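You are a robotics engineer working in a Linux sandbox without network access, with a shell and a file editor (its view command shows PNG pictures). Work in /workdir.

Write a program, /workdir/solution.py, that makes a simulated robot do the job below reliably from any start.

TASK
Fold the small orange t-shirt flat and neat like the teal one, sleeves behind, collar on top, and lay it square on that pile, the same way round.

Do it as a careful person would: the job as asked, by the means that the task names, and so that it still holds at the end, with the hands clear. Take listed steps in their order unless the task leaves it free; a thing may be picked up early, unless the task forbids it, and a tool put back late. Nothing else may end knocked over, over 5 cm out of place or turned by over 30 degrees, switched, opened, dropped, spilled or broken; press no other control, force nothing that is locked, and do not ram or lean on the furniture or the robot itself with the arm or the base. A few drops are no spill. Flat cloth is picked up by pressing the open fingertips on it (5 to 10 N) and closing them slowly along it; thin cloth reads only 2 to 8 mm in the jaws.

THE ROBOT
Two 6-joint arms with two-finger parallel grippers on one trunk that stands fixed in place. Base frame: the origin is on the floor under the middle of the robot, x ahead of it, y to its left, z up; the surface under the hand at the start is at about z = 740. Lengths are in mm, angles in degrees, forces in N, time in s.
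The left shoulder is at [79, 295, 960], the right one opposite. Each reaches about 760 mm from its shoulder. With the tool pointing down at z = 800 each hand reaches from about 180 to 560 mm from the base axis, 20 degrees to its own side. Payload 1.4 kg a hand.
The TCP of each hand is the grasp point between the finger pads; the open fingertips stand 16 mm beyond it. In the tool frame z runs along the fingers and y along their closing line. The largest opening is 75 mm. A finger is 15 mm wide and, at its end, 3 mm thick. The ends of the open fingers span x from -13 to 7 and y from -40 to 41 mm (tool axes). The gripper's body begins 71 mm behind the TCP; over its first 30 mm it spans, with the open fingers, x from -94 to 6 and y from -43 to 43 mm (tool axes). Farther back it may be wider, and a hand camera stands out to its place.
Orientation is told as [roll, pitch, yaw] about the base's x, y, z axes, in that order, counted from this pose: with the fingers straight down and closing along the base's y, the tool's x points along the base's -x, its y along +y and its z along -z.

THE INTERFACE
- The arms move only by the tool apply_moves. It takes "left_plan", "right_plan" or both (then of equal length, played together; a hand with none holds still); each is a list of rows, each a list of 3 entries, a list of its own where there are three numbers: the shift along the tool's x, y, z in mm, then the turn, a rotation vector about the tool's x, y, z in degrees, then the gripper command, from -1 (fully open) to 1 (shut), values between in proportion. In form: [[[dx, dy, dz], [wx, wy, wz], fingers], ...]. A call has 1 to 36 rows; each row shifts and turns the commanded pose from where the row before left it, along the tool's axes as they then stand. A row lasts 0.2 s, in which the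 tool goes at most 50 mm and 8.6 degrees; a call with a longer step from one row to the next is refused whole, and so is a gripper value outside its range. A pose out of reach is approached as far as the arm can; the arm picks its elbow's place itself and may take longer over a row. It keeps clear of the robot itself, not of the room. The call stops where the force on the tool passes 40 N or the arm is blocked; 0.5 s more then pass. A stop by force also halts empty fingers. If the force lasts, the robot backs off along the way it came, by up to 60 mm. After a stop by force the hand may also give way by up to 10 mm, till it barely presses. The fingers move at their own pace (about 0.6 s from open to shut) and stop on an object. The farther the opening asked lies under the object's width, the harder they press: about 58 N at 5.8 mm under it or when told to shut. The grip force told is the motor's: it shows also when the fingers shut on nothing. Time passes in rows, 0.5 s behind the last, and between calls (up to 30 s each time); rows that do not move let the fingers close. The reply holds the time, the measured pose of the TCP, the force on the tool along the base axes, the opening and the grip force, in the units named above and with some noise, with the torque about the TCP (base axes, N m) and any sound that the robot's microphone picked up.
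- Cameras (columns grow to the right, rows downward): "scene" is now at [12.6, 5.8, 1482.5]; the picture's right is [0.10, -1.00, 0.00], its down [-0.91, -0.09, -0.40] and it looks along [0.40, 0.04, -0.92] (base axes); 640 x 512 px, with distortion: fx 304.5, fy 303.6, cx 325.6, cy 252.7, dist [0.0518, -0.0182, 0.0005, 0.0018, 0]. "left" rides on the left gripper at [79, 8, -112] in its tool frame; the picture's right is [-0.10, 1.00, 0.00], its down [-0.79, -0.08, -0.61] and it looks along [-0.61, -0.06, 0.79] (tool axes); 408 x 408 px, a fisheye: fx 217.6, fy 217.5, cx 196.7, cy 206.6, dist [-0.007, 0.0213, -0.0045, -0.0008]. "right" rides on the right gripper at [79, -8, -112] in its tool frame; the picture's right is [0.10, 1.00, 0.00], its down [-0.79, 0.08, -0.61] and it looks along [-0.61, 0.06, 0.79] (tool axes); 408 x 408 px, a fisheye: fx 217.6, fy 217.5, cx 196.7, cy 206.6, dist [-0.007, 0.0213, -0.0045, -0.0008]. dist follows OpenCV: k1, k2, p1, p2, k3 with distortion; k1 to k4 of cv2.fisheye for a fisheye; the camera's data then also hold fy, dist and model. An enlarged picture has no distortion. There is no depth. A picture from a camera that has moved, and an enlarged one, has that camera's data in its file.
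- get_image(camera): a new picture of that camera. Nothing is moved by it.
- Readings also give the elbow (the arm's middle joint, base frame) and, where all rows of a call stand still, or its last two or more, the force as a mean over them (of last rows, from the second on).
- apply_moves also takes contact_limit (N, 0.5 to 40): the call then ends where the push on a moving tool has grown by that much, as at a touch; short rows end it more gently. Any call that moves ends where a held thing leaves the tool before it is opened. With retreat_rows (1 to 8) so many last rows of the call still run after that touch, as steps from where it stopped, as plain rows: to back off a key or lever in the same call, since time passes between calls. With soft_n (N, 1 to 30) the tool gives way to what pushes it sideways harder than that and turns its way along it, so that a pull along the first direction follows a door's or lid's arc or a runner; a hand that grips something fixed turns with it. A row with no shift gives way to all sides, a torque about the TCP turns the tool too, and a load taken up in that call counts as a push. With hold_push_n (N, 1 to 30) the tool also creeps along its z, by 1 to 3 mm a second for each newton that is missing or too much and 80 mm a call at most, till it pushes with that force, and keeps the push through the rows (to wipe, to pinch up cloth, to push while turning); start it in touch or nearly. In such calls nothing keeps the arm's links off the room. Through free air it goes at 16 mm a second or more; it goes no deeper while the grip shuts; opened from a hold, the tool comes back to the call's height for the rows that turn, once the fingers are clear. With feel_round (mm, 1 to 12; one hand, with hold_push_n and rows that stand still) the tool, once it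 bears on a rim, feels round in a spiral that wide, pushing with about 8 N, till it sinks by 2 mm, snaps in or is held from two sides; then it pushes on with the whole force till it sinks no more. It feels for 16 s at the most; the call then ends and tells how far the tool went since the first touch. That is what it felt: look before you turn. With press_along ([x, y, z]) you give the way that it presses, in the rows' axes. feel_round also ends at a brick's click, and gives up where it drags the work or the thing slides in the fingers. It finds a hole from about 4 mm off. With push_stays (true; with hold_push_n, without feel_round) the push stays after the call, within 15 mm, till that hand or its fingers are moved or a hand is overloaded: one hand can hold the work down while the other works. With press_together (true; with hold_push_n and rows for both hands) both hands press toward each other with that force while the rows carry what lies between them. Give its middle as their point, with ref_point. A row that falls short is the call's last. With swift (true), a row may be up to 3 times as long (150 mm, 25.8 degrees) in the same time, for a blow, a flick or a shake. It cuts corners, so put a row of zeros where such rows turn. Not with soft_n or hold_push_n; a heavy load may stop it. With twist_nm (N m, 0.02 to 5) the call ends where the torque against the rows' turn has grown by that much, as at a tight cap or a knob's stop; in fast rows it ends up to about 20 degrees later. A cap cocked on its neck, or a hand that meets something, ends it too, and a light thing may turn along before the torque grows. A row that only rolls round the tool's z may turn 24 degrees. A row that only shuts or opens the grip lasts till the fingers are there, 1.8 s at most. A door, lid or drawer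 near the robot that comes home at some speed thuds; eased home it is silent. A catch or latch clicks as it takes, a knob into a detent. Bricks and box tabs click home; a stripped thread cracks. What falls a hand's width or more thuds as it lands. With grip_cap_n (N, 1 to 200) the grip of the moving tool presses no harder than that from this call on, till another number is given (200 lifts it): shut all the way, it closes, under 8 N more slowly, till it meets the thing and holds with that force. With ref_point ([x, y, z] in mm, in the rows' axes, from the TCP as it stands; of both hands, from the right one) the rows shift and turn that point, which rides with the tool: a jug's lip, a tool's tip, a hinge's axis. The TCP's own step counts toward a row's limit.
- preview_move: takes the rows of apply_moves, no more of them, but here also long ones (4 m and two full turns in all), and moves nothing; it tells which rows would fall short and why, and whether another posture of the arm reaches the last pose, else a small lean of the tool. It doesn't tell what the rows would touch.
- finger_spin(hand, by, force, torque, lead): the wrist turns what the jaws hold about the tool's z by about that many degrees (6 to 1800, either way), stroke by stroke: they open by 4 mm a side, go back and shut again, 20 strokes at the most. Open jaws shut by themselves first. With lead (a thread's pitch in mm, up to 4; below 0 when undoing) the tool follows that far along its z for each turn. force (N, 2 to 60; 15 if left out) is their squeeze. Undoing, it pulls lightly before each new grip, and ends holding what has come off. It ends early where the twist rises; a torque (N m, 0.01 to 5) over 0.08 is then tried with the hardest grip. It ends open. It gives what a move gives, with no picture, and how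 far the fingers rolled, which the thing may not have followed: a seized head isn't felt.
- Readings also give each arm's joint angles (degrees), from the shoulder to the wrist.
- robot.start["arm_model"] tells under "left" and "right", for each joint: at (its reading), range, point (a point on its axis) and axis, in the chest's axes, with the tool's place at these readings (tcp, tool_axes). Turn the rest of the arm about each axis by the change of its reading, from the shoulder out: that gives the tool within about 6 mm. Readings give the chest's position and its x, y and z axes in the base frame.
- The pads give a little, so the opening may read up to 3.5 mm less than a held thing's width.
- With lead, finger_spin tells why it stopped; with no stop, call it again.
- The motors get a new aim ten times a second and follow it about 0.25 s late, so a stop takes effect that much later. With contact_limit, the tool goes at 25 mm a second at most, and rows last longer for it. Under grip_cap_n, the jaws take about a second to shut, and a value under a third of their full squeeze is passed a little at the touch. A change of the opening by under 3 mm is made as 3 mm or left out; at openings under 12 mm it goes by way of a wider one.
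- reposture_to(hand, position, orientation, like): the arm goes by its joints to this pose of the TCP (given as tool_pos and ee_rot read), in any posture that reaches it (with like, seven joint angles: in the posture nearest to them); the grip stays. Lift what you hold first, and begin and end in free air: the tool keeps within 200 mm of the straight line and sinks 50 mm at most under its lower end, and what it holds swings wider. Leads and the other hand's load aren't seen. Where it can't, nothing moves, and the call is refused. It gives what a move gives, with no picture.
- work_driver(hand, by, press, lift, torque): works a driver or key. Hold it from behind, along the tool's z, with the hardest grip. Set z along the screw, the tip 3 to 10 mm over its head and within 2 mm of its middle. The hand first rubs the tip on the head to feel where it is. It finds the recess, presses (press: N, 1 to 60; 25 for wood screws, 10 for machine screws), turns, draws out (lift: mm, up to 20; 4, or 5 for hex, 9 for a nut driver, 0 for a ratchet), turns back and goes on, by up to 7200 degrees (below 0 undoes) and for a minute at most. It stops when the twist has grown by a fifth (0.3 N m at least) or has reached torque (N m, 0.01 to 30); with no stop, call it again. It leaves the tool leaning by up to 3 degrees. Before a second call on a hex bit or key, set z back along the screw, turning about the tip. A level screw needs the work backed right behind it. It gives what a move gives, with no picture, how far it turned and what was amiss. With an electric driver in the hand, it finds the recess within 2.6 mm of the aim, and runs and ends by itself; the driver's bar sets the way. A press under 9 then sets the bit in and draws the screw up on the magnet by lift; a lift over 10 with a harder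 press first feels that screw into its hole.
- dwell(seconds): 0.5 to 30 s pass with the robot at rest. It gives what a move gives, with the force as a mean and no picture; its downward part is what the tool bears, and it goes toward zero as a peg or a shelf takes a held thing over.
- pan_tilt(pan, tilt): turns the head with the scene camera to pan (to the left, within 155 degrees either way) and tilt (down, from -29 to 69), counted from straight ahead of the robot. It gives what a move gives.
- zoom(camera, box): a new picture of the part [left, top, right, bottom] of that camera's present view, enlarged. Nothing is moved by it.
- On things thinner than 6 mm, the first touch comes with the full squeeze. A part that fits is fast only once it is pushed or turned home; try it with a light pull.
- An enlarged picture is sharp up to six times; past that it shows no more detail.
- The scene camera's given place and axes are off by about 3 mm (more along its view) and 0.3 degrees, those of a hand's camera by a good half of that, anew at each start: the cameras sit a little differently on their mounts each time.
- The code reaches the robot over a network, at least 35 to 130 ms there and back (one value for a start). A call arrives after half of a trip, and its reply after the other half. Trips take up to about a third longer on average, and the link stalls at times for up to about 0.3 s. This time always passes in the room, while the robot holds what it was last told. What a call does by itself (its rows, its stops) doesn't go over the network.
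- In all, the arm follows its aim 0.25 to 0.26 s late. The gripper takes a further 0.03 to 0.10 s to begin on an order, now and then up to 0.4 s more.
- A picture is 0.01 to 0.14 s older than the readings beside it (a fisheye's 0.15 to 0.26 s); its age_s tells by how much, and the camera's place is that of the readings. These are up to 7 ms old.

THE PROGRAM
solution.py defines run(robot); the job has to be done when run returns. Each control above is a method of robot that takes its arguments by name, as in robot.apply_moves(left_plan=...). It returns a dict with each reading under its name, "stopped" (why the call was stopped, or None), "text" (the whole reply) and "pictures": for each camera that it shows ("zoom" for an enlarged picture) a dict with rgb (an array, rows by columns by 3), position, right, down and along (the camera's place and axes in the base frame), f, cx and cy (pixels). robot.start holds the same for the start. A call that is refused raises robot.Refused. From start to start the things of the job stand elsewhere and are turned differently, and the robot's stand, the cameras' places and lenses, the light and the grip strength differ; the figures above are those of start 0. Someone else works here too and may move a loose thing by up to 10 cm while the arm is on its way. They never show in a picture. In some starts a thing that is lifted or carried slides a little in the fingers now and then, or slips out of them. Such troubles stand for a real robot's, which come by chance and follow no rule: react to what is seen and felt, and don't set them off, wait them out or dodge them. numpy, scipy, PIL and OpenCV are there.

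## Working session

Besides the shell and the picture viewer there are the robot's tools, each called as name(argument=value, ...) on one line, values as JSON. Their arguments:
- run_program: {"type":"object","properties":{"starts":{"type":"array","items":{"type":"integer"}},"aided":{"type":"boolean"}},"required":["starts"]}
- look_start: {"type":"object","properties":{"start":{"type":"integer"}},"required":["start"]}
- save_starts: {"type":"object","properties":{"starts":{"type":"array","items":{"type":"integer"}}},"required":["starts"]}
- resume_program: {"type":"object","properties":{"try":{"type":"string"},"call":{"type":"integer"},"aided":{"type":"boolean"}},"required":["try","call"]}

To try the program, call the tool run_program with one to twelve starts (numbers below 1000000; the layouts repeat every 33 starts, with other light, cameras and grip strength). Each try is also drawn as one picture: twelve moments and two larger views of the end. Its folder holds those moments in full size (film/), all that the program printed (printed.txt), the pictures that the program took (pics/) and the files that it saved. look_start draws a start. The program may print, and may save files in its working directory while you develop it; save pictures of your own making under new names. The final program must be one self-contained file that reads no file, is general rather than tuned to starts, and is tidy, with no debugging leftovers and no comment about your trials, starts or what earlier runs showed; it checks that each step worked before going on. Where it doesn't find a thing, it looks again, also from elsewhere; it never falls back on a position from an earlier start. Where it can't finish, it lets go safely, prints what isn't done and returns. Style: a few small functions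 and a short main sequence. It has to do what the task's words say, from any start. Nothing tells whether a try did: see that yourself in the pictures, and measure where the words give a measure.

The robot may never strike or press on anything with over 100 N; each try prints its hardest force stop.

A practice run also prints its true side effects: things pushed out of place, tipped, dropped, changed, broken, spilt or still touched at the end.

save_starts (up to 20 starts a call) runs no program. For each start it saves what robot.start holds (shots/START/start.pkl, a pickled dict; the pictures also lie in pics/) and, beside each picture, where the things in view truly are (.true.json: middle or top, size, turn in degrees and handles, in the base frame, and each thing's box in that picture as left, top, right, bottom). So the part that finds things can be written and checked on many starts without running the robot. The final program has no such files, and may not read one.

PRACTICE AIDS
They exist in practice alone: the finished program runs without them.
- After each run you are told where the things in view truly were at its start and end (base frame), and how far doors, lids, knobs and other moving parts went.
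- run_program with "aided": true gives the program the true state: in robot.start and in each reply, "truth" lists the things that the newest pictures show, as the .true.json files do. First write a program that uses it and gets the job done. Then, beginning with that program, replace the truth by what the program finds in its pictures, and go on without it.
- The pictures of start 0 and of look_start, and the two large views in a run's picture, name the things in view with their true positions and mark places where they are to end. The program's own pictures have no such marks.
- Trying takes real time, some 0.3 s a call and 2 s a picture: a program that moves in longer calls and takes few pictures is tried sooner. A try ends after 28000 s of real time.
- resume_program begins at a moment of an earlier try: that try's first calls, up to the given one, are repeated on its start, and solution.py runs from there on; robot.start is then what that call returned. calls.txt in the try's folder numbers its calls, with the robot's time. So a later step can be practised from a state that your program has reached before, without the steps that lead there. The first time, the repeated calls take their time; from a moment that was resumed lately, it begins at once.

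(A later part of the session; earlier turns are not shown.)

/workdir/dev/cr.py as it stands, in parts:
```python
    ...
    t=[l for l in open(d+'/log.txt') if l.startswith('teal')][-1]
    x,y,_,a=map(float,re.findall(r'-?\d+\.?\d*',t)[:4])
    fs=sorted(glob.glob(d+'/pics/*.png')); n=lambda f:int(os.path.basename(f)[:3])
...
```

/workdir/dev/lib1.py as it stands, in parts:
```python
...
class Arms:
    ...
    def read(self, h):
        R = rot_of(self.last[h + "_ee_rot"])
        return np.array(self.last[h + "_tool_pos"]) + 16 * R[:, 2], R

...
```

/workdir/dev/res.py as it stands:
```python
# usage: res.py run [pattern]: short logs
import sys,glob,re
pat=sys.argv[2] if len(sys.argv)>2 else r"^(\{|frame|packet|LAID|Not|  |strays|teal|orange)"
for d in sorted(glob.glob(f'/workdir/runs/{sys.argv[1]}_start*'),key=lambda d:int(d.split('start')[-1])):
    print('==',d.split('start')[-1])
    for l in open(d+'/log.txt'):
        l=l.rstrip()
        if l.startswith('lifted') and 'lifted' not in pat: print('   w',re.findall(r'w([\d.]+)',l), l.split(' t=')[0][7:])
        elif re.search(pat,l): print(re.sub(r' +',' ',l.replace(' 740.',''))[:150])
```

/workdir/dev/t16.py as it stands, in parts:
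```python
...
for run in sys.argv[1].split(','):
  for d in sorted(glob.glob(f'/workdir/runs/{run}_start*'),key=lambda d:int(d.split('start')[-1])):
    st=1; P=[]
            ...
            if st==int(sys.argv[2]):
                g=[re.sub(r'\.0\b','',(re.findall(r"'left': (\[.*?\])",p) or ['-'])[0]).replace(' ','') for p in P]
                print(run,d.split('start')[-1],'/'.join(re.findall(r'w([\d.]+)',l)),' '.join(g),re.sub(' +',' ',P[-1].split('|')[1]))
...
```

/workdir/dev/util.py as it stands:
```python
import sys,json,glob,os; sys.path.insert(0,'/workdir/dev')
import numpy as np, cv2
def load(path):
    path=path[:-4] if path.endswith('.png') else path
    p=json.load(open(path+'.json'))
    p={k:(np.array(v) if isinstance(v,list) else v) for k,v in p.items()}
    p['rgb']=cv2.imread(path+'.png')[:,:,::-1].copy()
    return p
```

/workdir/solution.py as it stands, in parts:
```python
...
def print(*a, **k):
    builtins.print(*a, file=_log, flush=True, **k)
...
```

```bash
cd /workdir/dev && for r in 048 049 050; do d=$(ls -d ../runs/${r}_start*); echo "== $d"; cut -c1-230 $d/log.txt | head -24; done; for d in ../runs/04[67]_start*; do awk -v d=$d '/^over/{n++} /stopped/{ if(n==2) print d, substr($0,1,210)}' $d/log.txt | head -1; done
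```

```text
== ../runs/048_start49
{'stage': 1, 'stop': 1, 'drift': (-5, -10.6), 'collar': {'swift': True, 'ts': [0.1, 0.28, 0.52, 0.76, 0.94, 1]}}
frame [223.  -1.] 0.3 gap 2.7 v+ [85. 82.] v- [-84. -81.] ext [  2. -85.] [447.  84.]
pressed {'left': [-7.0, 3.0], 'right': [-7.0, -1.0]} t=142/458 | l [643  63 756] e[ 8 -4 24] F[0 0 3] w33.1 | r [645 -70 747] e[10 -1 23] F[-3 -1  4] w33.1
pressed {'left': [-0.0, 1.0], 'right': [-1.0, -2.0]} t=146/482 | l [637  64 756] e[ 8 -5 24] F[-3  0  3] w33.1 | r [638 -69 747] e[11  0 23] F[-4 -2  5] w33.1
blind t=146/482 | l [637  64 756] e[ 8 -5 24] F[-3  0  3] w33.1 | r [638 -69 747] e[11  0 23] F[-4 -2  5] w33.1
shut t=150/501 | l [639  62 756] e[11 -8 23] F[-1  0  3] w3.0 | r [638 -66 747] e[11  3 23] F[-1  0  4] w2.5
lifted [ -5.  -10.6] t=150/505 | l [632  65 758] e[ 3 -5  0] F[ 6 -1  1] w3.0 | r [627 -70 751] e[ 0  0 -7] F[ 4  1 -1] w2.5
over t=152/518 | l [268  48 775] e[  1 -12  10] F[0 0 2] w2.9 | r [272 -65 772] e[5 4 8] F[-1  0  1] w2.1
packet [227. 189.]
== ../runs/049_start49
{'stage': 1, 'stop': 1, 'drift': (-5, -10.6), 'peek': [6, 9, 12, 15], 'collar': {'skew': (50, 50)}}
frame [223.  -1.] 0.3 gap 2.7 v+ [85. 82.] v- [-84. -81.] ext [  2. -85.] [447.  84.]
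pressed {'left': [-6.0, 4.0], 'right': [-9.0, -2.0]} t=142/27 | l [643  61 756] e[ 9 -6 23] F[0 0 4] w33.1 | r [647 -68 747] e[11 -1 23] F[-2  0  2] w33.1
pressed {'left': [0.0, 1.0], 'right': [0.0, -1.0]} t=146/43 | l [636  65 756] e[ 9 -6 24] F[0 0 4] w33.1 | r [637 -69 747] e[11  0 23] F[-4 -2  4] w33.1
blind t=146/43 | l [636  65 756] e[ 9 -6 24] F[0 0 4] w33.1 | r [637 -69 747] e[11  0 23] F[-4 -2  4] w33.1
shut t=149/61 | l [638  62 755] e[ 11 -10  23] F[-1 -1  3] w3.0 | r [638 -66 747] e[11  3 23] F[-1 -1  3] w3.2
lifted [ -5.  -10.6] t=150/65 | l [630  64 757] e[ 2 -7 -1] F[0 0 0] w3.0 | r [626 -70 750] e[-1  0 -8] F[2 0 0] w3.2
peek t=152/76 | l [558  90 863] e[-3 -8 -4] F[ 6 -2 -1] w2.9 | r [561 -39 859] e[ 0 -2 -7] F[2 1 0] w3.0
peek t=154/84 | l [478 109 897] e[-2 -5 -2] F[ 4 -1  0] w2.9 | r [484 -18 898] e[ 3  2 -1] F[0 0 0] w3.0
peek t=155/92 | l [394 105 900] e[ 0 -7  1] F[ 3 -2  0] w2.9 | r [399 -20 901] e[4 0 1] F[3 2 1] w3.0
peek t=156/100 | l [320  96 871] e[ 0 -7  4] F[ 2 -2 -1] w2.9 | r [325 -26 870] e[4 2 3] F[2 2 0] w3.0
over t=158/110 | l [268  48 772] e[  2 -11   8] F[0 0 2] w2.9 | r [270 -62 772] e[3 7 7] F[0 1 1] w3.0
packet [237. 194.]
== ../runs/050_start49
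{'stage': 1, 'stop': 1, 'drift': (-5, -10.6), 'peek': [6, 9, 12, 15], 'collar': {'skew': (25, 65), 'rise': (0.4, 0.85)}}
frame [223.  -1.] 0.3 gap 2.7 v+ [85. 82.] v- [-84. -81.] ext [  2. -85.] [447.  84.]
pressed {'left': [-6.0, 3.0], 'right': [-8.0, -2.0]} t=142/28 | l [643  62 756] e[ 8 -5 23] F[-1  0  3] w33.1 | r [645 -69 747] e[11 -1 23] F[-3 -1  3] w33.1
pressed {'left': [-1.0, 1.0], 'right': [-1.0, 0.0]} t=146/46 | l [638  65 756] e[ 9 -6 23] F[1 0 3] w33.1 | r [638 -71 747] e[11 -1 23] F[-3 -2  4] w33.1
blind t=146/46 | l [638  65 756] e[ 9 -6 23] F[1 0 3] w33.1 | r [638 -71 747] e[11 -1 23] F[-3 -2  4] w33.1
shut t=149/66 | l [637  62 755] e[ 9 -8 23] F[-2  0  3] w3.0 | r [638 -67 747] e[11  3 23] F[-4 -1  3] w3.0
lifted [ -5.  -10.6] t=150/70 | l [631  64 757] e[ 2 -6 -1] F[0 1 1] w3.0 | r [626 -70 750] e[ 0  0 -8] F[ 0  0 -1] w3.0
peek t=152/79 | l [559  76 803] e[-2 -6 -2] F[ 4 -2 -1] w2.9 | r [561 -31 871] e[ 0 -4 -3] F[-4  0 -2] w3.0
peek t=153/87 | l [481  83 823] e[ 0 -6 -1] F[ 4 -1  0] w2.9 | r [484  -6 906] e[ 2 -1 -3] F[4 2 0] w3.0
peek t=155/96 | l [395  80 828] e[ 1 -7  1] F[ 3 -2 -1] w2.9 | r [397  -7 907] e[ 2 -2 -1] F[ 3  2 -1] w3.0
peek t=156/104 | l [321  76 817] e[ 1 -5  3] F[ 2 -2 -1] w2.9 | r [323 -16 875] e[ 2 -1  1] F[3 2 0] w3.0
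over t=158/115 | l [268  49 772] e[  2 -10   7] F[ 1 -1  1] w2.9 | r [271 -62 772] e[4 7 8] F[0 0 1] w2.9
packet [206. 186.]
../runs/047_start103   stopped: None ['right hand out of reach, approached as far as the arm can: row 2 (row 2: the arm would meet the other arm; short by 8.0 mm and 0.0 degrees)']
../runs/047_start105   stopped: stopped in row 1 (left hand): the force on the tool passed its limit at 42 N (the readings are from after the stop); the []
../runs/047_start110   stopped: stopped in row 1 (left hand): the force on the tool passed its limit at 44 N (the readings are from after the stop); the []
../runs/047_start113   stopped: stopped in row 3 (left hand): the force on the tool passed its limit at 40 N (the readings are from after the stop); the []
../runs/047_start117   stopped: stopped in row 3 (right hand): the force on the tool passed its limit at 40 N (the readings are from after the stop); th []
../runs/047_start120   stopped: stopped in row 1 (left hand): the held thing left the tool; the commanded pose is now the measured one []
../runs/047_start124   stopped: stopped in row 1 (right hand): the force on the tool passed its limit at 41 N (the readings are from after the stop); th []
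../runs/047_start131   stopped: stopped in row 3 (left hand): the force on the tool passed its limit at 40 N (the readings are from after the stop); the []
../runs/047_start99   stopped: stopped in row 3 (left hand): the force on the tool passed its limit at 40 N (the readings are from after the stop); the []
```

```bash
cd /workdir/dev && python3 res.py 063 '^(frame|over|  |strays|slid|pressed)' | awk '/^==/{p=($2==208||$2==202)} p' | sed 's/ t=[0-9/]*//' | cut -c1-150; python3 sq.py a 063 208,202,203 0.7
```

```text
== 202
frame [683. 74.] -172.5 gap 0.9 v+ [166. 166.] v- [-166. -166.] ext [ -2. -259.] [451. 259.]
slide | l [338 133 742] e[ 4 -1 11] F[-1 0 6] w0.0 | r [549 -47 749] e[ 4 3 18] F[0 0 7] w0.0
slid | l [609 167 749] e[ 7 8 25] F[-2 2 6] w0.0 | r [393 -21 743] e[19 3 17] F[4 0 8] w0.0
frame [ 536. -165.] 99.9 gap 2.0 v+ [167. 165.] v- [-165. -165.] ext [ 2. -257.] [448. 257.]
slide | l [486 217 740] e[ 4 1 15] F[1 0 4] w0.0 | r [509 -60 745] e[ 3 4 18] F[-2 -1 5] w0.0
slid | l [508 214 740] e[-3 3 15] F[-4 0 4] w0.0 | r [487 -70 744] e[16 10 17] F[5 3 6] w0.0
frame [ 505. -174.] 92.5 gap 2.3 v+ [165. 162.] v- [-163. -162.] ext [ 1. -255.] [450. 256.]
pressed {'left': [-8.0, -24.0, -2.2], 'right': [2.0, 9.0, 0.0]} | l [255 150 742] e[ 4 -1 12] F[-3 1 12] w32.8 | r [ 365 -168 743] e[ 3 2 15]
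pressed {'left': [-1.0, -2.0, 0.2], 'right': [-3.0, 3.0, 0.0]} | l [245 127 742] e[ 3 0 12] F[-1 0 12] w32.8 | r [ 369 -161 743] e[ 4 0 16] F
pressed {'right': [-4.0, 1.0, 0.0]} | l [245 127 743] e[ 3 0 12] F[-1 0 9] w32.8 | r [ 368 -158 743] e[ 7 -1 16] F[-3 -1 10] w32.8
   w ['2.5', '2.9'] [0. 0.]
over | l [519 142 755] e[-5 3 1] F[-3 1 0] w2.5 | r [ 443 -155 758] e[-1 0 4] F[-1 1 1] w2.9
frame [ 487. -189.] 92.3 gap 3.5 v+ [80. 82.] v- [-161. -161.] ext [ -1. -254.] [449. 82.]
slide | l [448 149 743] e[ 5 -1 15] F[0 0 6] w0.0 | r [ 456 -118 745] e[ 2 2 15] F[-1 0 5] w0.0
slid | l [304 160 743] e[ 29 -12 15] F[ 4 -1 12] w0.0 | r [ 304 -100 744] e[23 10 14] F[ 3 2 10] w0.0
frame [ 338. -177.] 91.3 gap 2.9 v+ [83. 81.] v- [-162. -161.] ext [ -0. -255.] [449. 83.]
pressed {'left': [7.0, 0.0, 6.3], 'right': [5.0, 14.0, 0.0]} | l [573 162 747] e[ 6 0 23] F[-4 2 6] w32.8 | r [ 477 -159 745] e[ 3 3 20] F[-
pressed {'left': [4.0, -0.0, 0.5], 'right': [-2.0, 4.0, 0.0]} | l [578 161 748] e[ 4 -1 24] F[1 1 7] w33.1 | r [ 481 -148 744] e[ 3 0 20] F[
pressed {'left': [1.0, -3.0, -0.4], 'right': [-4.0, 0.0, 0.0]} | l [583 162 749] e[ 5 0 26] F[-1 0 6] w33.1 | r [ 480 -144 744] e[ 4 0 21] F
   w ['2.9', '3.6'] [-3.3 -7.8]
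over | l [315 154 764] e[ 5 -2 6] F[0 1 2] w2.5 | r [ 415 -148 754] e[ 2 -2 0] F[1 1 0] w3.6
frame [ 346. -171.] 87.2 gap 3.7 v+ [89. 84.] v- [-88. -88.] ext [ -1. -90.] [444. 89.]
slide | l [368 209 743] e[ 3 0 11] F[-2 1 5] w0.0 | r [ 351 -118 743] e[ 3 3 11] F[-1 1 5] w0.0
 !! off left [601. 20. 727.] [20. 5. 35.] ["left joints allow a turn about the tool's z of: [90.0, -150.0]", "right joints allow a turn about the tool
 !! off left [608. -3. 727.] [20. -0. 37.] ["left joints allow a turn about the tool's z of: [80.0, -150.0]", "right joints allow a turn about the too
 !! off left [588. -3. 727.] [28. 1. 30.] ["left joints allow a turn about the tool's z of: [50.0, -150.0]", "right joints allow a turn about the tool
slid | l [615 -3 757] e[28 1 30] F[ 4 -2 5] w0.0 | r [274 8 743] e[ 0 -5 13] F[ 0 -2 5] w0.0
frame [242. -14.] 4.9 gap 4.2 v+ [87. 85.] v- [-88. -87.] ext [ 2. -88.] [441. 88.]
pressed {'left': [-7.0, -10.0, 0.0], 'right': [-8.0, 8.0, 0.0]} | l [645 86 762] e[12 -1 24] F[0 0 4] w33.1 | r [656 -42 761] e[11 2 25] F[
pressed {'left': [4.0, 6.0, 0.0], 'right': [0.0, -0.0, 0.0]} | l [637 75 762] e[10 -2 24] F[-2 0 3] w33.1 | r [647 -31 761] e[ 9 4 23] F[-4
pressed {'left': [6.0, 9.0, 0.0]} | l [640 77 763] e[ 9 -5 25] F[-3 0 3] w33.1 | r [647 -31 762] e[10 4 24] F[-3 -2 3] w33.1
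   w ['3.2', '2.9'] [ 1.8 -3.7]
over | l [319 46 775] e[ 6 -7 10] F[0 0 2] w3.2 | r [327 -60 774] e[ 4 7 10] F[0 1 3] w2.5
== 208
frame [696. -65.] 177.7 gap 1.5 v+ [164. 165.] v- [-165. -165.] ext [ 0. -257.] [449. 257.]
slide | l [358 43 741] e[ 3 -3 14] F[-1 2 6] w0.0 | r [ 551 -154 742] e[ 3 2 18] F[-1 1 6] w0.0
slid | l [600 172 733] e[10 -3 17] F[1 0 5] w0.0 | r [403 -28 743] e[23 7 19] F[3 0 7] w0.0
frame [ 497. -174.] 88.8 gap 3.0 v+ [166. 164.] v- [-163. -163.] ext [ 3. -257.] [447. 254.]
pressed {'left': [3.0, 11.0, 8.2], 'right': [-4.0, -2.0, 0.0]} | l [267 168 738] e[ 1 -2 13] F[-2 0 14] w33.0 | r [ 357 -158 741] e[ 2 2 16] 
pressed {'left': [-3.0, -4.0, 0.2], 'right': [-1.0, -0.0, 0.0]} | l [271 179 741] e[ 2 -1 13] F[-3 0 12] w32.9 | r [ 355 -160 741] e[ 4 2 16]
pressed {'left': [-3.0, -1.0, 0.3]} | l [270 177 741] e[ 3 0 12] F[-2 2 14] w33.0 | r [ 355 -160 741] e[ 4 2 16] F[-2 1 9] w33.0
   w ['1.9', '2.6'] [0. 0.]
over | l [546 169 763] e[ 0 -2 9] F[ 2 -2 0] w1.9 | r [ 433 -162 758] e[ 1 -1 4] F[-2 -1 1] w2.6
frame [ 478. -173.] 85.1 gap 7.4 v+ [73. 83.] v- [-163. -149.] ext [ -5. -237.] [448. 83.]
slide | l [481 167 743] e[ 4 -2 14] F[-1 0 4] w0.0 | r [457 -97 744] e[ 3 3 14] F[-2 -2 4] w0.0
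 !! off left [300. 165. 729.] [ 33. -12. 12.] ["left joints allow a turn about the tool's z of: [130.0, -110.0]", "right joints allow a turn about the
 !! off left [267. 177. 729.] [ 42. -16. 11.] ["left joints allow a turn about the tool's z of: [130.0, -110.0]", "right joints allow a turn about the
slid | l [309 160 740] e[ 42 -16 11] F[4 0 8] w0.0 | r [ 303 -101 744] e[28 12 14] F[ 3 1 11] w0.0
frame [ 326. -180.] 89.7 gap 7.3 v+ [72. 82.] v- [-165. -149.] ext [ -6. -237.] [448. 83.]
pressed {'left': [-7.0, -4.0, -8.2], 'right': [1.0, -7.0, 0.0]} | l [554 161 739] e[ 8 -3 24] F[-3 1 7] w33.0 | r [ 467 -157 741] e[ 3 5 21] 
pressed {'left': [-2.0, 1.0, -1.1], 'right': [-2.0, -2.0, 0.0]} | l [550 158 742] e[11 -2 30] F[1 2 9] w33.0 | r [ 467 -165 741] e[ 2 4 20] F
   w ['3.2', '3.6'] [-1.4  3. ]
over | l [309 159 758] e[-1 0 0] F[-2 0 2] w3.2 | r [ 411 -162 753] e[ 0 3 -1] F[2 1 0] w3.6
frame [ 340. -182.] 92.2 gap 8.6 v+ [78. 80.] v- [-79. -72.] ext [ -2. -85.] [436. 81.]
slide | l [330 197 745] e[ 4 -1 10] F[0 0 8] w0.0 | r [ 339 -129 741] e[ 1 3 10] F[-2 0 7] w0.0
slid | l [615 -3 731] e[16 2 16] F[-4 2 2] w0.0 | r [275 8 744] e[ 1 -3 14] F[-1 -3 6] w0.0
frame [219. 4.] 3.2 gap 8.6 v+ [76. 84.] v- [-82. -69.] ext [ -1. -85.] [432. 82.]
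pressed {'left': [7.0, 10.0, 0.0], 'right': [-6.0, 7.0, 0.0]} | l [627 85 732] e[11 -4 22] F[-3 2 4] w33.0 | r [636 -46 748] e[ 9 6 24] F[-
pressed {'left': [1.0, 2.0, 0.0], 'right': [-3.0, 4.0, 0.0]} | l [633 92 732] e[11 -6 22] F[-4 1 4] w33.0 | r [631 -42 749] e[10 4 23] F[-2
pressed {'right': [1.0, -1.0, 0.0]} | l [634 91 732] e[11 -7 22] F[-4 0 4] w33.0 | r [627 -39 749] e[ 9 3 23] F[-2 -2 2] w33.0
   w ['2.9', '2.1'] [-1.2  0.1]
over | l [295 64 768] e[ 3 -4 3] F[1 1 1] w2.8 | r [302 -52 770] e[3 5 6] F[0 0 1] w2.0
```

View /workdir/dev/a.png

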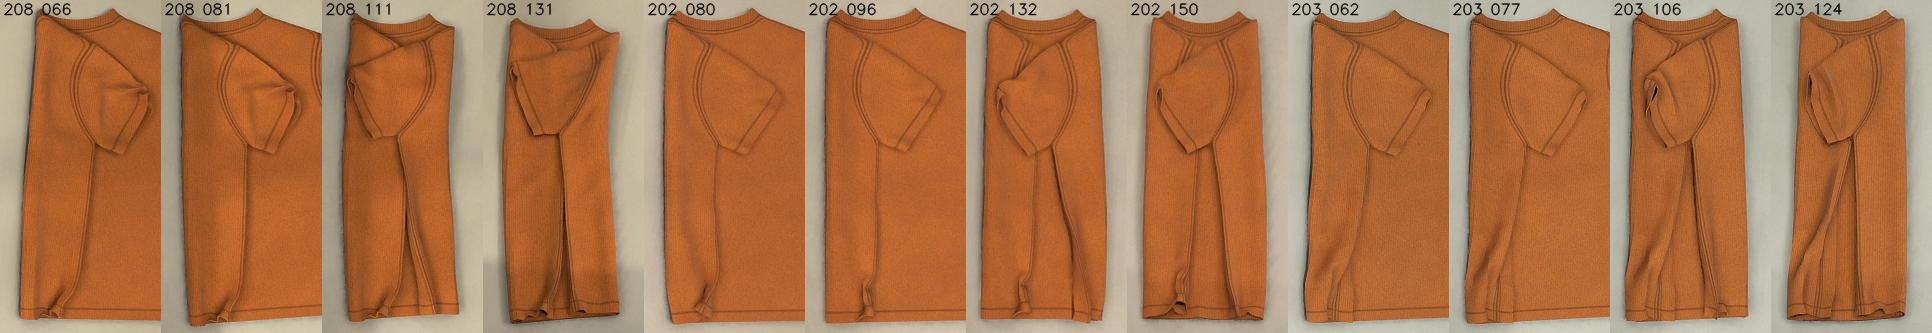

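```bash
cd /workdir/dev && cat > t18.py <<'EOF'
import sys,glob,re,numpy as np
num=lambda t:[float(x) for x in re.findall(r'-?\d+\.?\d*',t)]
D={1:[],2:[]}
for run in sys.argv[1].split(','):
  for d in sorted(glob.glob(f'/workdir/runs/{run}_start*'),key=lambda d:int(d.split('start')[-1])):
    src=open(d+'/solution.py').read(); half=num(re.search(r'half=\[(.*?)\]',src).group(1)); L=open(d+'/log.txt').read().split('\n')
    cuff=eval(L[0]).get('cuff',num(re.search(r'cuff=(\d+), pace',src).group(1))[0]); st=1; pend=None; slope=None
    for l in L:
        if l.startswith('frame'):
            n=num(l)
            if len(n)<12: continue
            if pend:
                W=np.array(n[4:6])-np.array(n[6:8]); W=np.poly1d(np.polyfit([20,240],W,1))
                want=lambda s:np.interp(s,[0,450],half)*(1 if st==2 else 2)+(165 if st==2 else 0)
                D[st-1].append([int(run),int(d.split('start')[-1])]+pend+[W(330)-want(330),W(14)-want(14)]); pend=None
            fr=n; slope=None; first=None
        if l.startswith('pressed') and st<3:
            if slope is None: m=num(re.findall(r"'left': (\[.*?\])",l.replace('np.float64',''))[0]); slope=m[2]
            P=[num(x)[:6] for x in l.split('|')[1:]]
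        if l.startswith('over'):
            if st<3:
                side=1 if st==1 else -1; a=np.radians(fr[2]); v=np.array([-np.sin(a),np.cos(a)])
                ext=fr[11] if side>0 else -fr[9]; seam=fr[4] if side>0 else -fr[6]
                off=[side*(np.array(P[0][:2])-fr[:2])@v-(ext-cuff-16.5), side*(np.array(P[1][:2])-fr[:2])@v-(seam-9-16.5)]
                O=[num(x) for x in l.split('|')[1:]]
                pend=off+[slope,O[0][5],O[0][9],O[1][9]]
            st+=1
for k in (1,2):
    A=np.array(D[k]); print('fold',k,len(A))
    for r in A:
        if abs(r[8]-A[:,8].mean())>7 or abs(r[9]-A[:,9].mean())>7: print('  run %d %d offL %.0f offR %.0f slope %.1f ez %.0f w %.1f %.1f | errL %.0f errR %.0f'%tuple(r))
    print(' mean',A[:,2:].mean(0).round(1),'\n sd  ',A[:,2:].std(0).round(1))
    for j,name in ((8,'L'),(9,'R')):
        X=np.c_[np.ones(len(A)),A[:,2:5]]; c=np.linalg.lstsq(X,A[:,j],rcond=None)[0]; print(' ',name,'const,offL,offR,slope',c.round(2),'res %.1f'%(A[:,j]-X@c).std())
EOF
python3 t18.py 062,063; python3 t18.py 061 | grep -v run
```

```text
fold 1 24
  run 62 177 offL 7 offR -2 slope 0.9 ez 5 w 2.5 3.7 | errL -17 errR -0
  run 62 186 offL 6 offR -0 slope -0.6 ez 6 w 2.0 3.8 | errL -4 errR -2
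  run 62 192 offL 9 offR 7 slope 0.7 ez 6 w 1.9 2.4 | errL -6 errR -4
  run 62 196 offL 5 offR 4 slope 6.7 ez 5 w 2.0 3.4 | errL -8 errR -19
  run 63 200 offL 11 offR -2 slope 1.3 ez 6 w 2.0 3.8 | errL -2 errR -4
  run 63 202 offL 8 offR -3 slope -2.2 ez 1 w 2.5 2.9 | errL -4 errR -10
  run 63 203 offL 5 offR -1 slope 0.6 ez 6 w 3.1 2.0 | errL -18 errR 4
  run 63 204 offL -2 offR -1 slope -1.5 ez 4 w 2.0 3.5 | errL -5 errR -4
  run 63 205 offL 6 offR 9 slope 0.9 ez 3 w 2.4 2.1 | errL -21 errR 2
  run 63 207 offL -0 offR 6 slope 0.9 ez 6 w 1.6 3.2 | errL -3 errR -13
  run 63 209 offL 1 offR -3 slope 1.0 ez 5 w 3.4 3.4 | errL -25 errR -2
 mean [  3.5   0.5   1.3   4.7   2.3   3.3 -13.1  -7.9] 
 sd   [3.7 5.1 2.2 1.6 0.5 0.5 6.1 6.4]
  L const,offL,offR,slope [-14.08   0.47   0.08  -0.55] res 5.6
  R const,offL,offR,slope [-8.18  0.45 -0.03 -1.  ] res 5.6
fold 2 24
  run 62 172 offL 6 offR 3 slope 1.4 ez 4 w 3.4 3.7 | errL -14 errR 5
  run 62 174 offL 9 offR 3 slope 1.9 ez 4 w 2.9 3.6 | errL 3 errR -6
  run 62 182 offL 4 offR 1 slope -4.0 ez -1 w 3.6 3.5 | errL 9 errR -10
  run 62 188 offL 6 offR 7 slope 0.1 ez 4 w 2.9 2.1 | errL -10 errR 20
  run 62 196 offL 12 offR 0 slope -5.0 ez 10 w 2.8 3.4 | errL -27 errR -12
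  run 63 200 offL 16 offR 10 slope 1.8 ez 5 w 2.0 3.2 | errL 7 errR 3
  run 63 202 offL 15 offR 6 slope 6.3 ez 6 w 2.5 3.6 | errL 4 errR 5
  run 63 205 offL 6 offR 15 slope 1.2 ez 4 w 3.1 3.1 | errL -16 errR 13
  run 63 206 offL 4 offR 2 slope 0.3 ez 7 w 2.3 3.5 | errL 2 errR -5
  run 63 208 offL 3 offR 1 slope -8.2 ez 0 w 3.2 3.6 | errL -16 errR -15
  run 63 209 offL -5 offR 5 slope 0.4 ez 4 w 2.1 3.6 | errL -7 errR 9
  run 63 211 offL 17 offR 6 slope 3.7 ez 3 w 2.0 3.6 | errL 6 errR 0
 mean [ 5.5  4.1  1.   4.   2.6  3.3 -5.4  0.4] 
 sd   [6.8 4.1 3.  2.1 0.6 0.5 8.3 7.6]
  L const,offL,offR,slope [-6.81  0.2  -0.24  1.32] res 7.2
  R const,offL,offR,slope [-2.39 -0.38  0.98  0.86] res 5.8
fold 1 12
 mean [  1.7   1.1   0.8   5.2   2.4   2.9 -17.5  -6.1] 
 sd   [4.7 8.6 2.  0.8 0.4 0.6 4.4 8.1]
  L const,offL,offR,slope [-18.58   0.81  -0.13  -0.18] res 2.5
  R const,offL,offR,slope [-5.76 -0.72  0.61  0.27] res 6.2
fold 2 12
 mean [ 2.9  1.2  1.7  4.3  2.7  3.3 -2.3  0.3] 
 sd   [3.4 2.7 2.4 1.1 0.4 0.4 6.8 9.5]
  L const,offL,offR,slope [-1.32  0.54 -0.59 -1.08] res 6.2
  R const,offL,offR,slope [ 0.6   0.14  0.06 -0.42] res 9.4
```

```bash
cd /workdir/dev && awk '/^teal/{p=1} p' ../runs/062_start172/log.txt | sed 's/ t=[0-9/]*//; s/  */ /g' | cut -c1-170 | head -14; echo; cat ../runs/06[12]_start*/log.txt | grep -E "^(beside|pushed)" | sed 's/\[/ /g; s/\]/ /g' | awk '{print $1, $7, $11, $15}' | awk '{a[$1]=a[$1]" "$2"/"$3"/"$4} END{for(k in a) print k, a[k]}'; for s in 172 174 176 177 182 183 184 186 188 189 192; do echo -n "$s: "; grep -E "^slid" ../runs/062_start$s/log.txt | sed 's/\[/ /g; s/\]/ /g' | awk -F'|' '{split($3,a," "); printf "%s ", a[4]}'; echo; done
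```

```text
teal [ 413. -403. 740.] 10.2 [218. 188.] ('goal', array([ 400., -310.]), 8)
push 1.0 94 5 -2 -2 open 75 z [ 0. 0. -1.] [ 0. 0. -1.] [ 0. 0. -1.]
 stopped: stopped in row 7 (right hand): the force on the tool passed its limit at 40 N (the readings are from after the stop); th []
teal [ 413. -403. 740.] 10.3 [218. 188.] ('goal', array([ 400., -310.]), 8)
push 1.0 94 5 -2 -2 open 75 z [ 0. 0. -1.] [ 0. 0. -1.] [ 0. 0. -1.]
beside | r [ 430 -500 742] e[-1 -4 -2] F[ 2 -2 -1] w74.8
pushed | r [ 410 -411 742] e[ 3 -6 -2] F[ 3 -3 1] w74.8
teal [ 395. -308. 740.] 6.4 [219. 186.] None
packet [330. -16. 740.] -1.5 [228. 179.]
pressed {'left': [-3.0, 0.0, 0.0], 'right': [-1.0, 0.0, 0.0]} | l [433 39 755] e[ 3 -8 19] F[-2 2 8] w33.0 | r [420 -88 747] e[ 4 1 17] F[-2 -2 7] w32.0
shut | l [435 34 755] e[ 5 -13 19] F[-1 1 6] w4.1 | r [426 -85 747] e[10 3 17] F[-2 -1 8] w4.8
lifted [ 1.3 -4.2] | l [425 42 764] e[-5 -5 -5] F[ 2 -2 -1] w3.7 | r [416 -90 752] e[-1 -1 -8] F[ 3 1 -2] w4.8
across | l [ 258 -253 846] e[-7 0 3] F[-2 4 1] w3.7 | r [ 280 -389 843] e[ 0 3 -1] F[-2 1 0] w4.8
down | l [ 473 -238 808] e[-9 -9 12] F[-2 2 2] w3.7 | r [ 496 -371 801] e[-1 -4 4] F[-3 0 0] w4.8

beside  747/-4/-1 745/-4/-1 746/-3/-1 746/-4/-1 753/3/-1 744/-5/0 744/-6/-1 745/-5/-1 753/2/0 746/-3/-1 747/-3/-2 747/-2/-1 761/12/-1 754/2/0 745/-4/-1 748/-3/0 753/4/0 751/1/0 743/-8/-1 748/-2/0 743/-7/0 746/-4/0 744/-6/-2 746/-3/0 746/-4/-1 745/-6/-1 745/-5/0 758/2/0 752/-5/0 743/-8/-1 754/-2/1 745/-5/0 747/-3/0 747/-3/0 742/-2/-1 745/2/1 746/1/0 741/1/3 743/0/1 743/-1/1 746/6/1 743/0/0 744/2/1 743/1/-1 745/-2/-1 741/-4/0 742/-3/-1 742/-4/-1 741/-1/-1 742/-2/0 743/-2/0 741/-7/-1 749/5/0 744/0/0 741/-2/-1 741/-3/0
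pushed  747/-2/-1 745/-3/-1 746/-3/-1 748/-1/0 747/-2/0 744/-5/-1 754/0/2 746/-4/-1 746/-5/0 746/-2/-1 747/-1/0 747/-2/-1 763/15/-1 746/-3/-2 756/1/2 753/2/-1 760/5/3 753/3/0 744/-7/0 752/1/1 745/-5/-1 751/1/0 746/-4/0 746/-2/-1 746/-1/-1 754/4/0 760/10/0 754/3/0 756/1/0 747/-4/0 749/-2/1 753/3/1 747/-1/0 747/-1/-2 742/-2/1 745/1/0 745/0/-1 740/0/0 742/-1/-1 744/0/-1 740/0/-2 749/3/1 743/1/2 743/1/0 744/-2/0 742/-2/-1 745/-1/-1 744/-2/0 741/-1/0 744/0/0 743/-3/0 745/-3/0 741/-3/-1 747/3/2 742/-1/0 744/-1/0
172: 745 744 745 745 743 743 
174: 744 743 744 743 741 743 
176: 744 743 744 744 743 744 
177: 744 742 744 744 743 743 
182: 742 745 744 744 743 745 
183: 744 743 744 744 742 743 
184: 743 742 745 743 741 744 
186: 743 743 745 744 742 744 
188: 742 742 745 743 742 743 
189: 746 743 745 744 743 743 
192: 742 743 744 744 741 743 
```

```bash
cd /workdir/dev && grep -l "left the tool" ../runs/0[4-6]*/log.txt | sed 's/.*runs.//; s/.log.txt//' | tr '\n' ' '; echo; grep -H "strays" ../runs/06*/log.txt ../runs/051*/log.txt | sed 's/.*runs.//; s/.log.txt//' | cut -c1-40 | tr '\n' ';'; echo; grep -H "stopped" ../runs/06[1-3]*/log.txt ../runs/051*/log.txt | sed 's/.*runs.//; s/.log.txt//' | cut -c1-170
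```

```text
047_start103 047_start120 051_start156 

061_start167:  stopped: None ["right hand out of reach, approached as far as the arm can: row 2 (row 2: the arm would meet the robot's body; short by 7.0 mm and 2.0 degre
061_start167:  stopped: None ["right hand out of reach, approached as far as the arm can: row 2 (row 2: the arm would meet the robot's body; short by 7.0 mm and 1.0 degre
061_start167:  stopped: None ["right hand out of reach, approached as far as the arm can: row 1 (row 1: the arm would meet the robot's body; short by 25.0 mm and 0.0 degr
061_start167:  stopped: None ["right hand out of reach, approached as far as the arm can: row 1 (row 1: the arm would meet the robot's body; short by 5.0 mm and 0.0 degre
061_start167:  stopped: None ['right hand out of reach, approached as far as the arm can: row 4 (row 4: joint 6 at its end (1 is at the shoulder); short by 6.0 mm and 0.0
061_start169:  stopped: stopped in row 3 (left hand): the force on the tool passed its limit at 40 N (the readings are from after the stop); the []
061_start171:  stopped: stopped in row 6 (right hand): the force on the tool passed its limit at 40 N (the readings are from after the stop); th []
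062_start172:  stopped: stopped in row 7 (right hand): the force on the tool passed its limit at 40 N (the readings are from after the stop); th []
051_start156:  stopped: stopped in row 5 (right hand): the held thing left the tool; the commanded pose is now the measured one []
051_start156:  stopped: None ['right hand out of reach, approached as far as the arm can: row 2 (row 2: the arm would meet the other arm; short by 18.0 mm and 0.0 degrees
051_start164:  stopped: stopped in row 3 (right hand): the force on the tool passed its limit at 40 N (the readings are from after the stop); th []
```

```bash
cd /workdir/dev && for r in 061_start169 061_start171 051_start164; do echo == $r; grep -B2 -A2 "passed its limit" ../runs/$r/log.txt | sed 's/ t=[0-9/]*//; s/  */ /g; s/np.float64//g' | cut -c1-190; done; grep -n -i "stop" ../runs/062_start172/calls.txt | cut -c1-300 | head -3
```

```text
== 061_start169
packet [343. 10. 740.] 18.2 [225. 192.]
pressed {'left': [1.0, 11.0, (1.3)], 'right': [3.0, 1.0, (-1.0)]} | l [419 90 761] e[12 -9 23] F[-2 1 9] w33.0 | r [455 -31 747] e[ 7 2 17] F[-1 0 6] w33.0
 stopped: stopped in row 3 (left hand): the force on the tool passed its limit at 40 N (the readings are from after the stop); the []
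pressed {'left': [2.0, -9.0, (-1.2)]} | l [410 108 755] e[-1 -1 14] F[-4 3 10] w32.8 | r [455 -31 748] e[ 7 1 19] F[0 0 0] w33.0
pressed {'left': [-0.0, 1.0, (0.3)]} | l [415 99 755] e[ 2 0 17] F[-5 4 13] w32.8 | r [455 -31 748] e[ 7 1 19] F[0 0 0] w33.0
== 061_start171
teal [ 452. -241. 740.] -13.1 [217. 181.] ('goal', array([ 450., -230.]), -4)
push -90.0 10 -6 18 2 open 75 z [ 0. 0. -1.] [ 0. 0. -1.] [ 0. 0. -1.]
 stopped: stopped in row 6 (right hand): the force on the tool passed its limit at 40 N (the readings are from after the stop); th []
teal [ 452. -241. 740.] -13.1 [218. 181.] ('goal', array([ 450., -230.]), -4)
push -90.0 10 -5 15 2 open 75 z [ 0. 0. -1.] [ 0. 0. -1.] [ 0. 0. -1.]
== 051_start164
teal [ 304. -516. 740.] -3.9 [221. 192.] goal [ 390. -250.] -16
push 90.0 277 -50 24 -12 open 75 z [ 0.02 0.26 -0.97] [ 0.02 0.26 -0.97] [ 0.07 0.25 -0.97]
 stopped: stopped in row 3 (right hand): the force on the tool passed its limit at 40 N (the readings are from after the stop); th []
teal [ 304. -516. 740.] -3.9 [221. 192.] goal [ 390. -250.] -16
push 90.0 277 -50 24 -12 open 75 z [ 0.02 0.26 -0.97] [ 0.02 0.26 -0.97] [ 0.07 0.25 -0.97]
```

```bash
cd /workdir/runs && for r in 062_start172 061_start171 051_start164; do echo == $r; ls $r/pics | grep scene.png | cut -c1-3 | tr '\n' ' '; echo; done; sed -n '128,150p' 062_start172/calls.txt | cut -c1-170
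```

```text
== 062_start172
000 005 007 011 028 032 057 060 073 076 110 113 128 131 148 150 153 159 162 170 172 175 195 197 200 208 
== 061_start171
000 005 007 011 027 031 056 059 071 074 108 111 126 129 155 157 160 170 173 183 186 195 198 204 207 216 219 228 230 233 257 270 273 282 
== 051_start164
000 004 006 010 022 025 054 057 087 090 102 105 129 132 143 146 176 179 190 193 219 221 224 229 232 241 243 246 273 286 289 298 301 309 
128 179.2 s get_image
129 179.3 s zoom
130 182.2 s apply_moves
131 182.3 s get_image
132 183.4 s apply_moves
133 185.3 s apply_moves
134 186.9 s apply_moves
135 189.4 s apply_moves
136 190.2 s reposture_to
137 190.3 s get_image
138 190.4 s zoom
139 193.3 s apply_moves
140 193.4 s get_image
141 194.5 s apply_moves
142 196.9 s apply_moves
143 198.8 s apply_moves
144 200.0 s apply_moves
145 201.6 s apply_moves
146 204.2 s apply_moves
147 204.2 s get_image
148 204.4 s zoom
149 204.5 s get_image
150 204.7 s zoom
```

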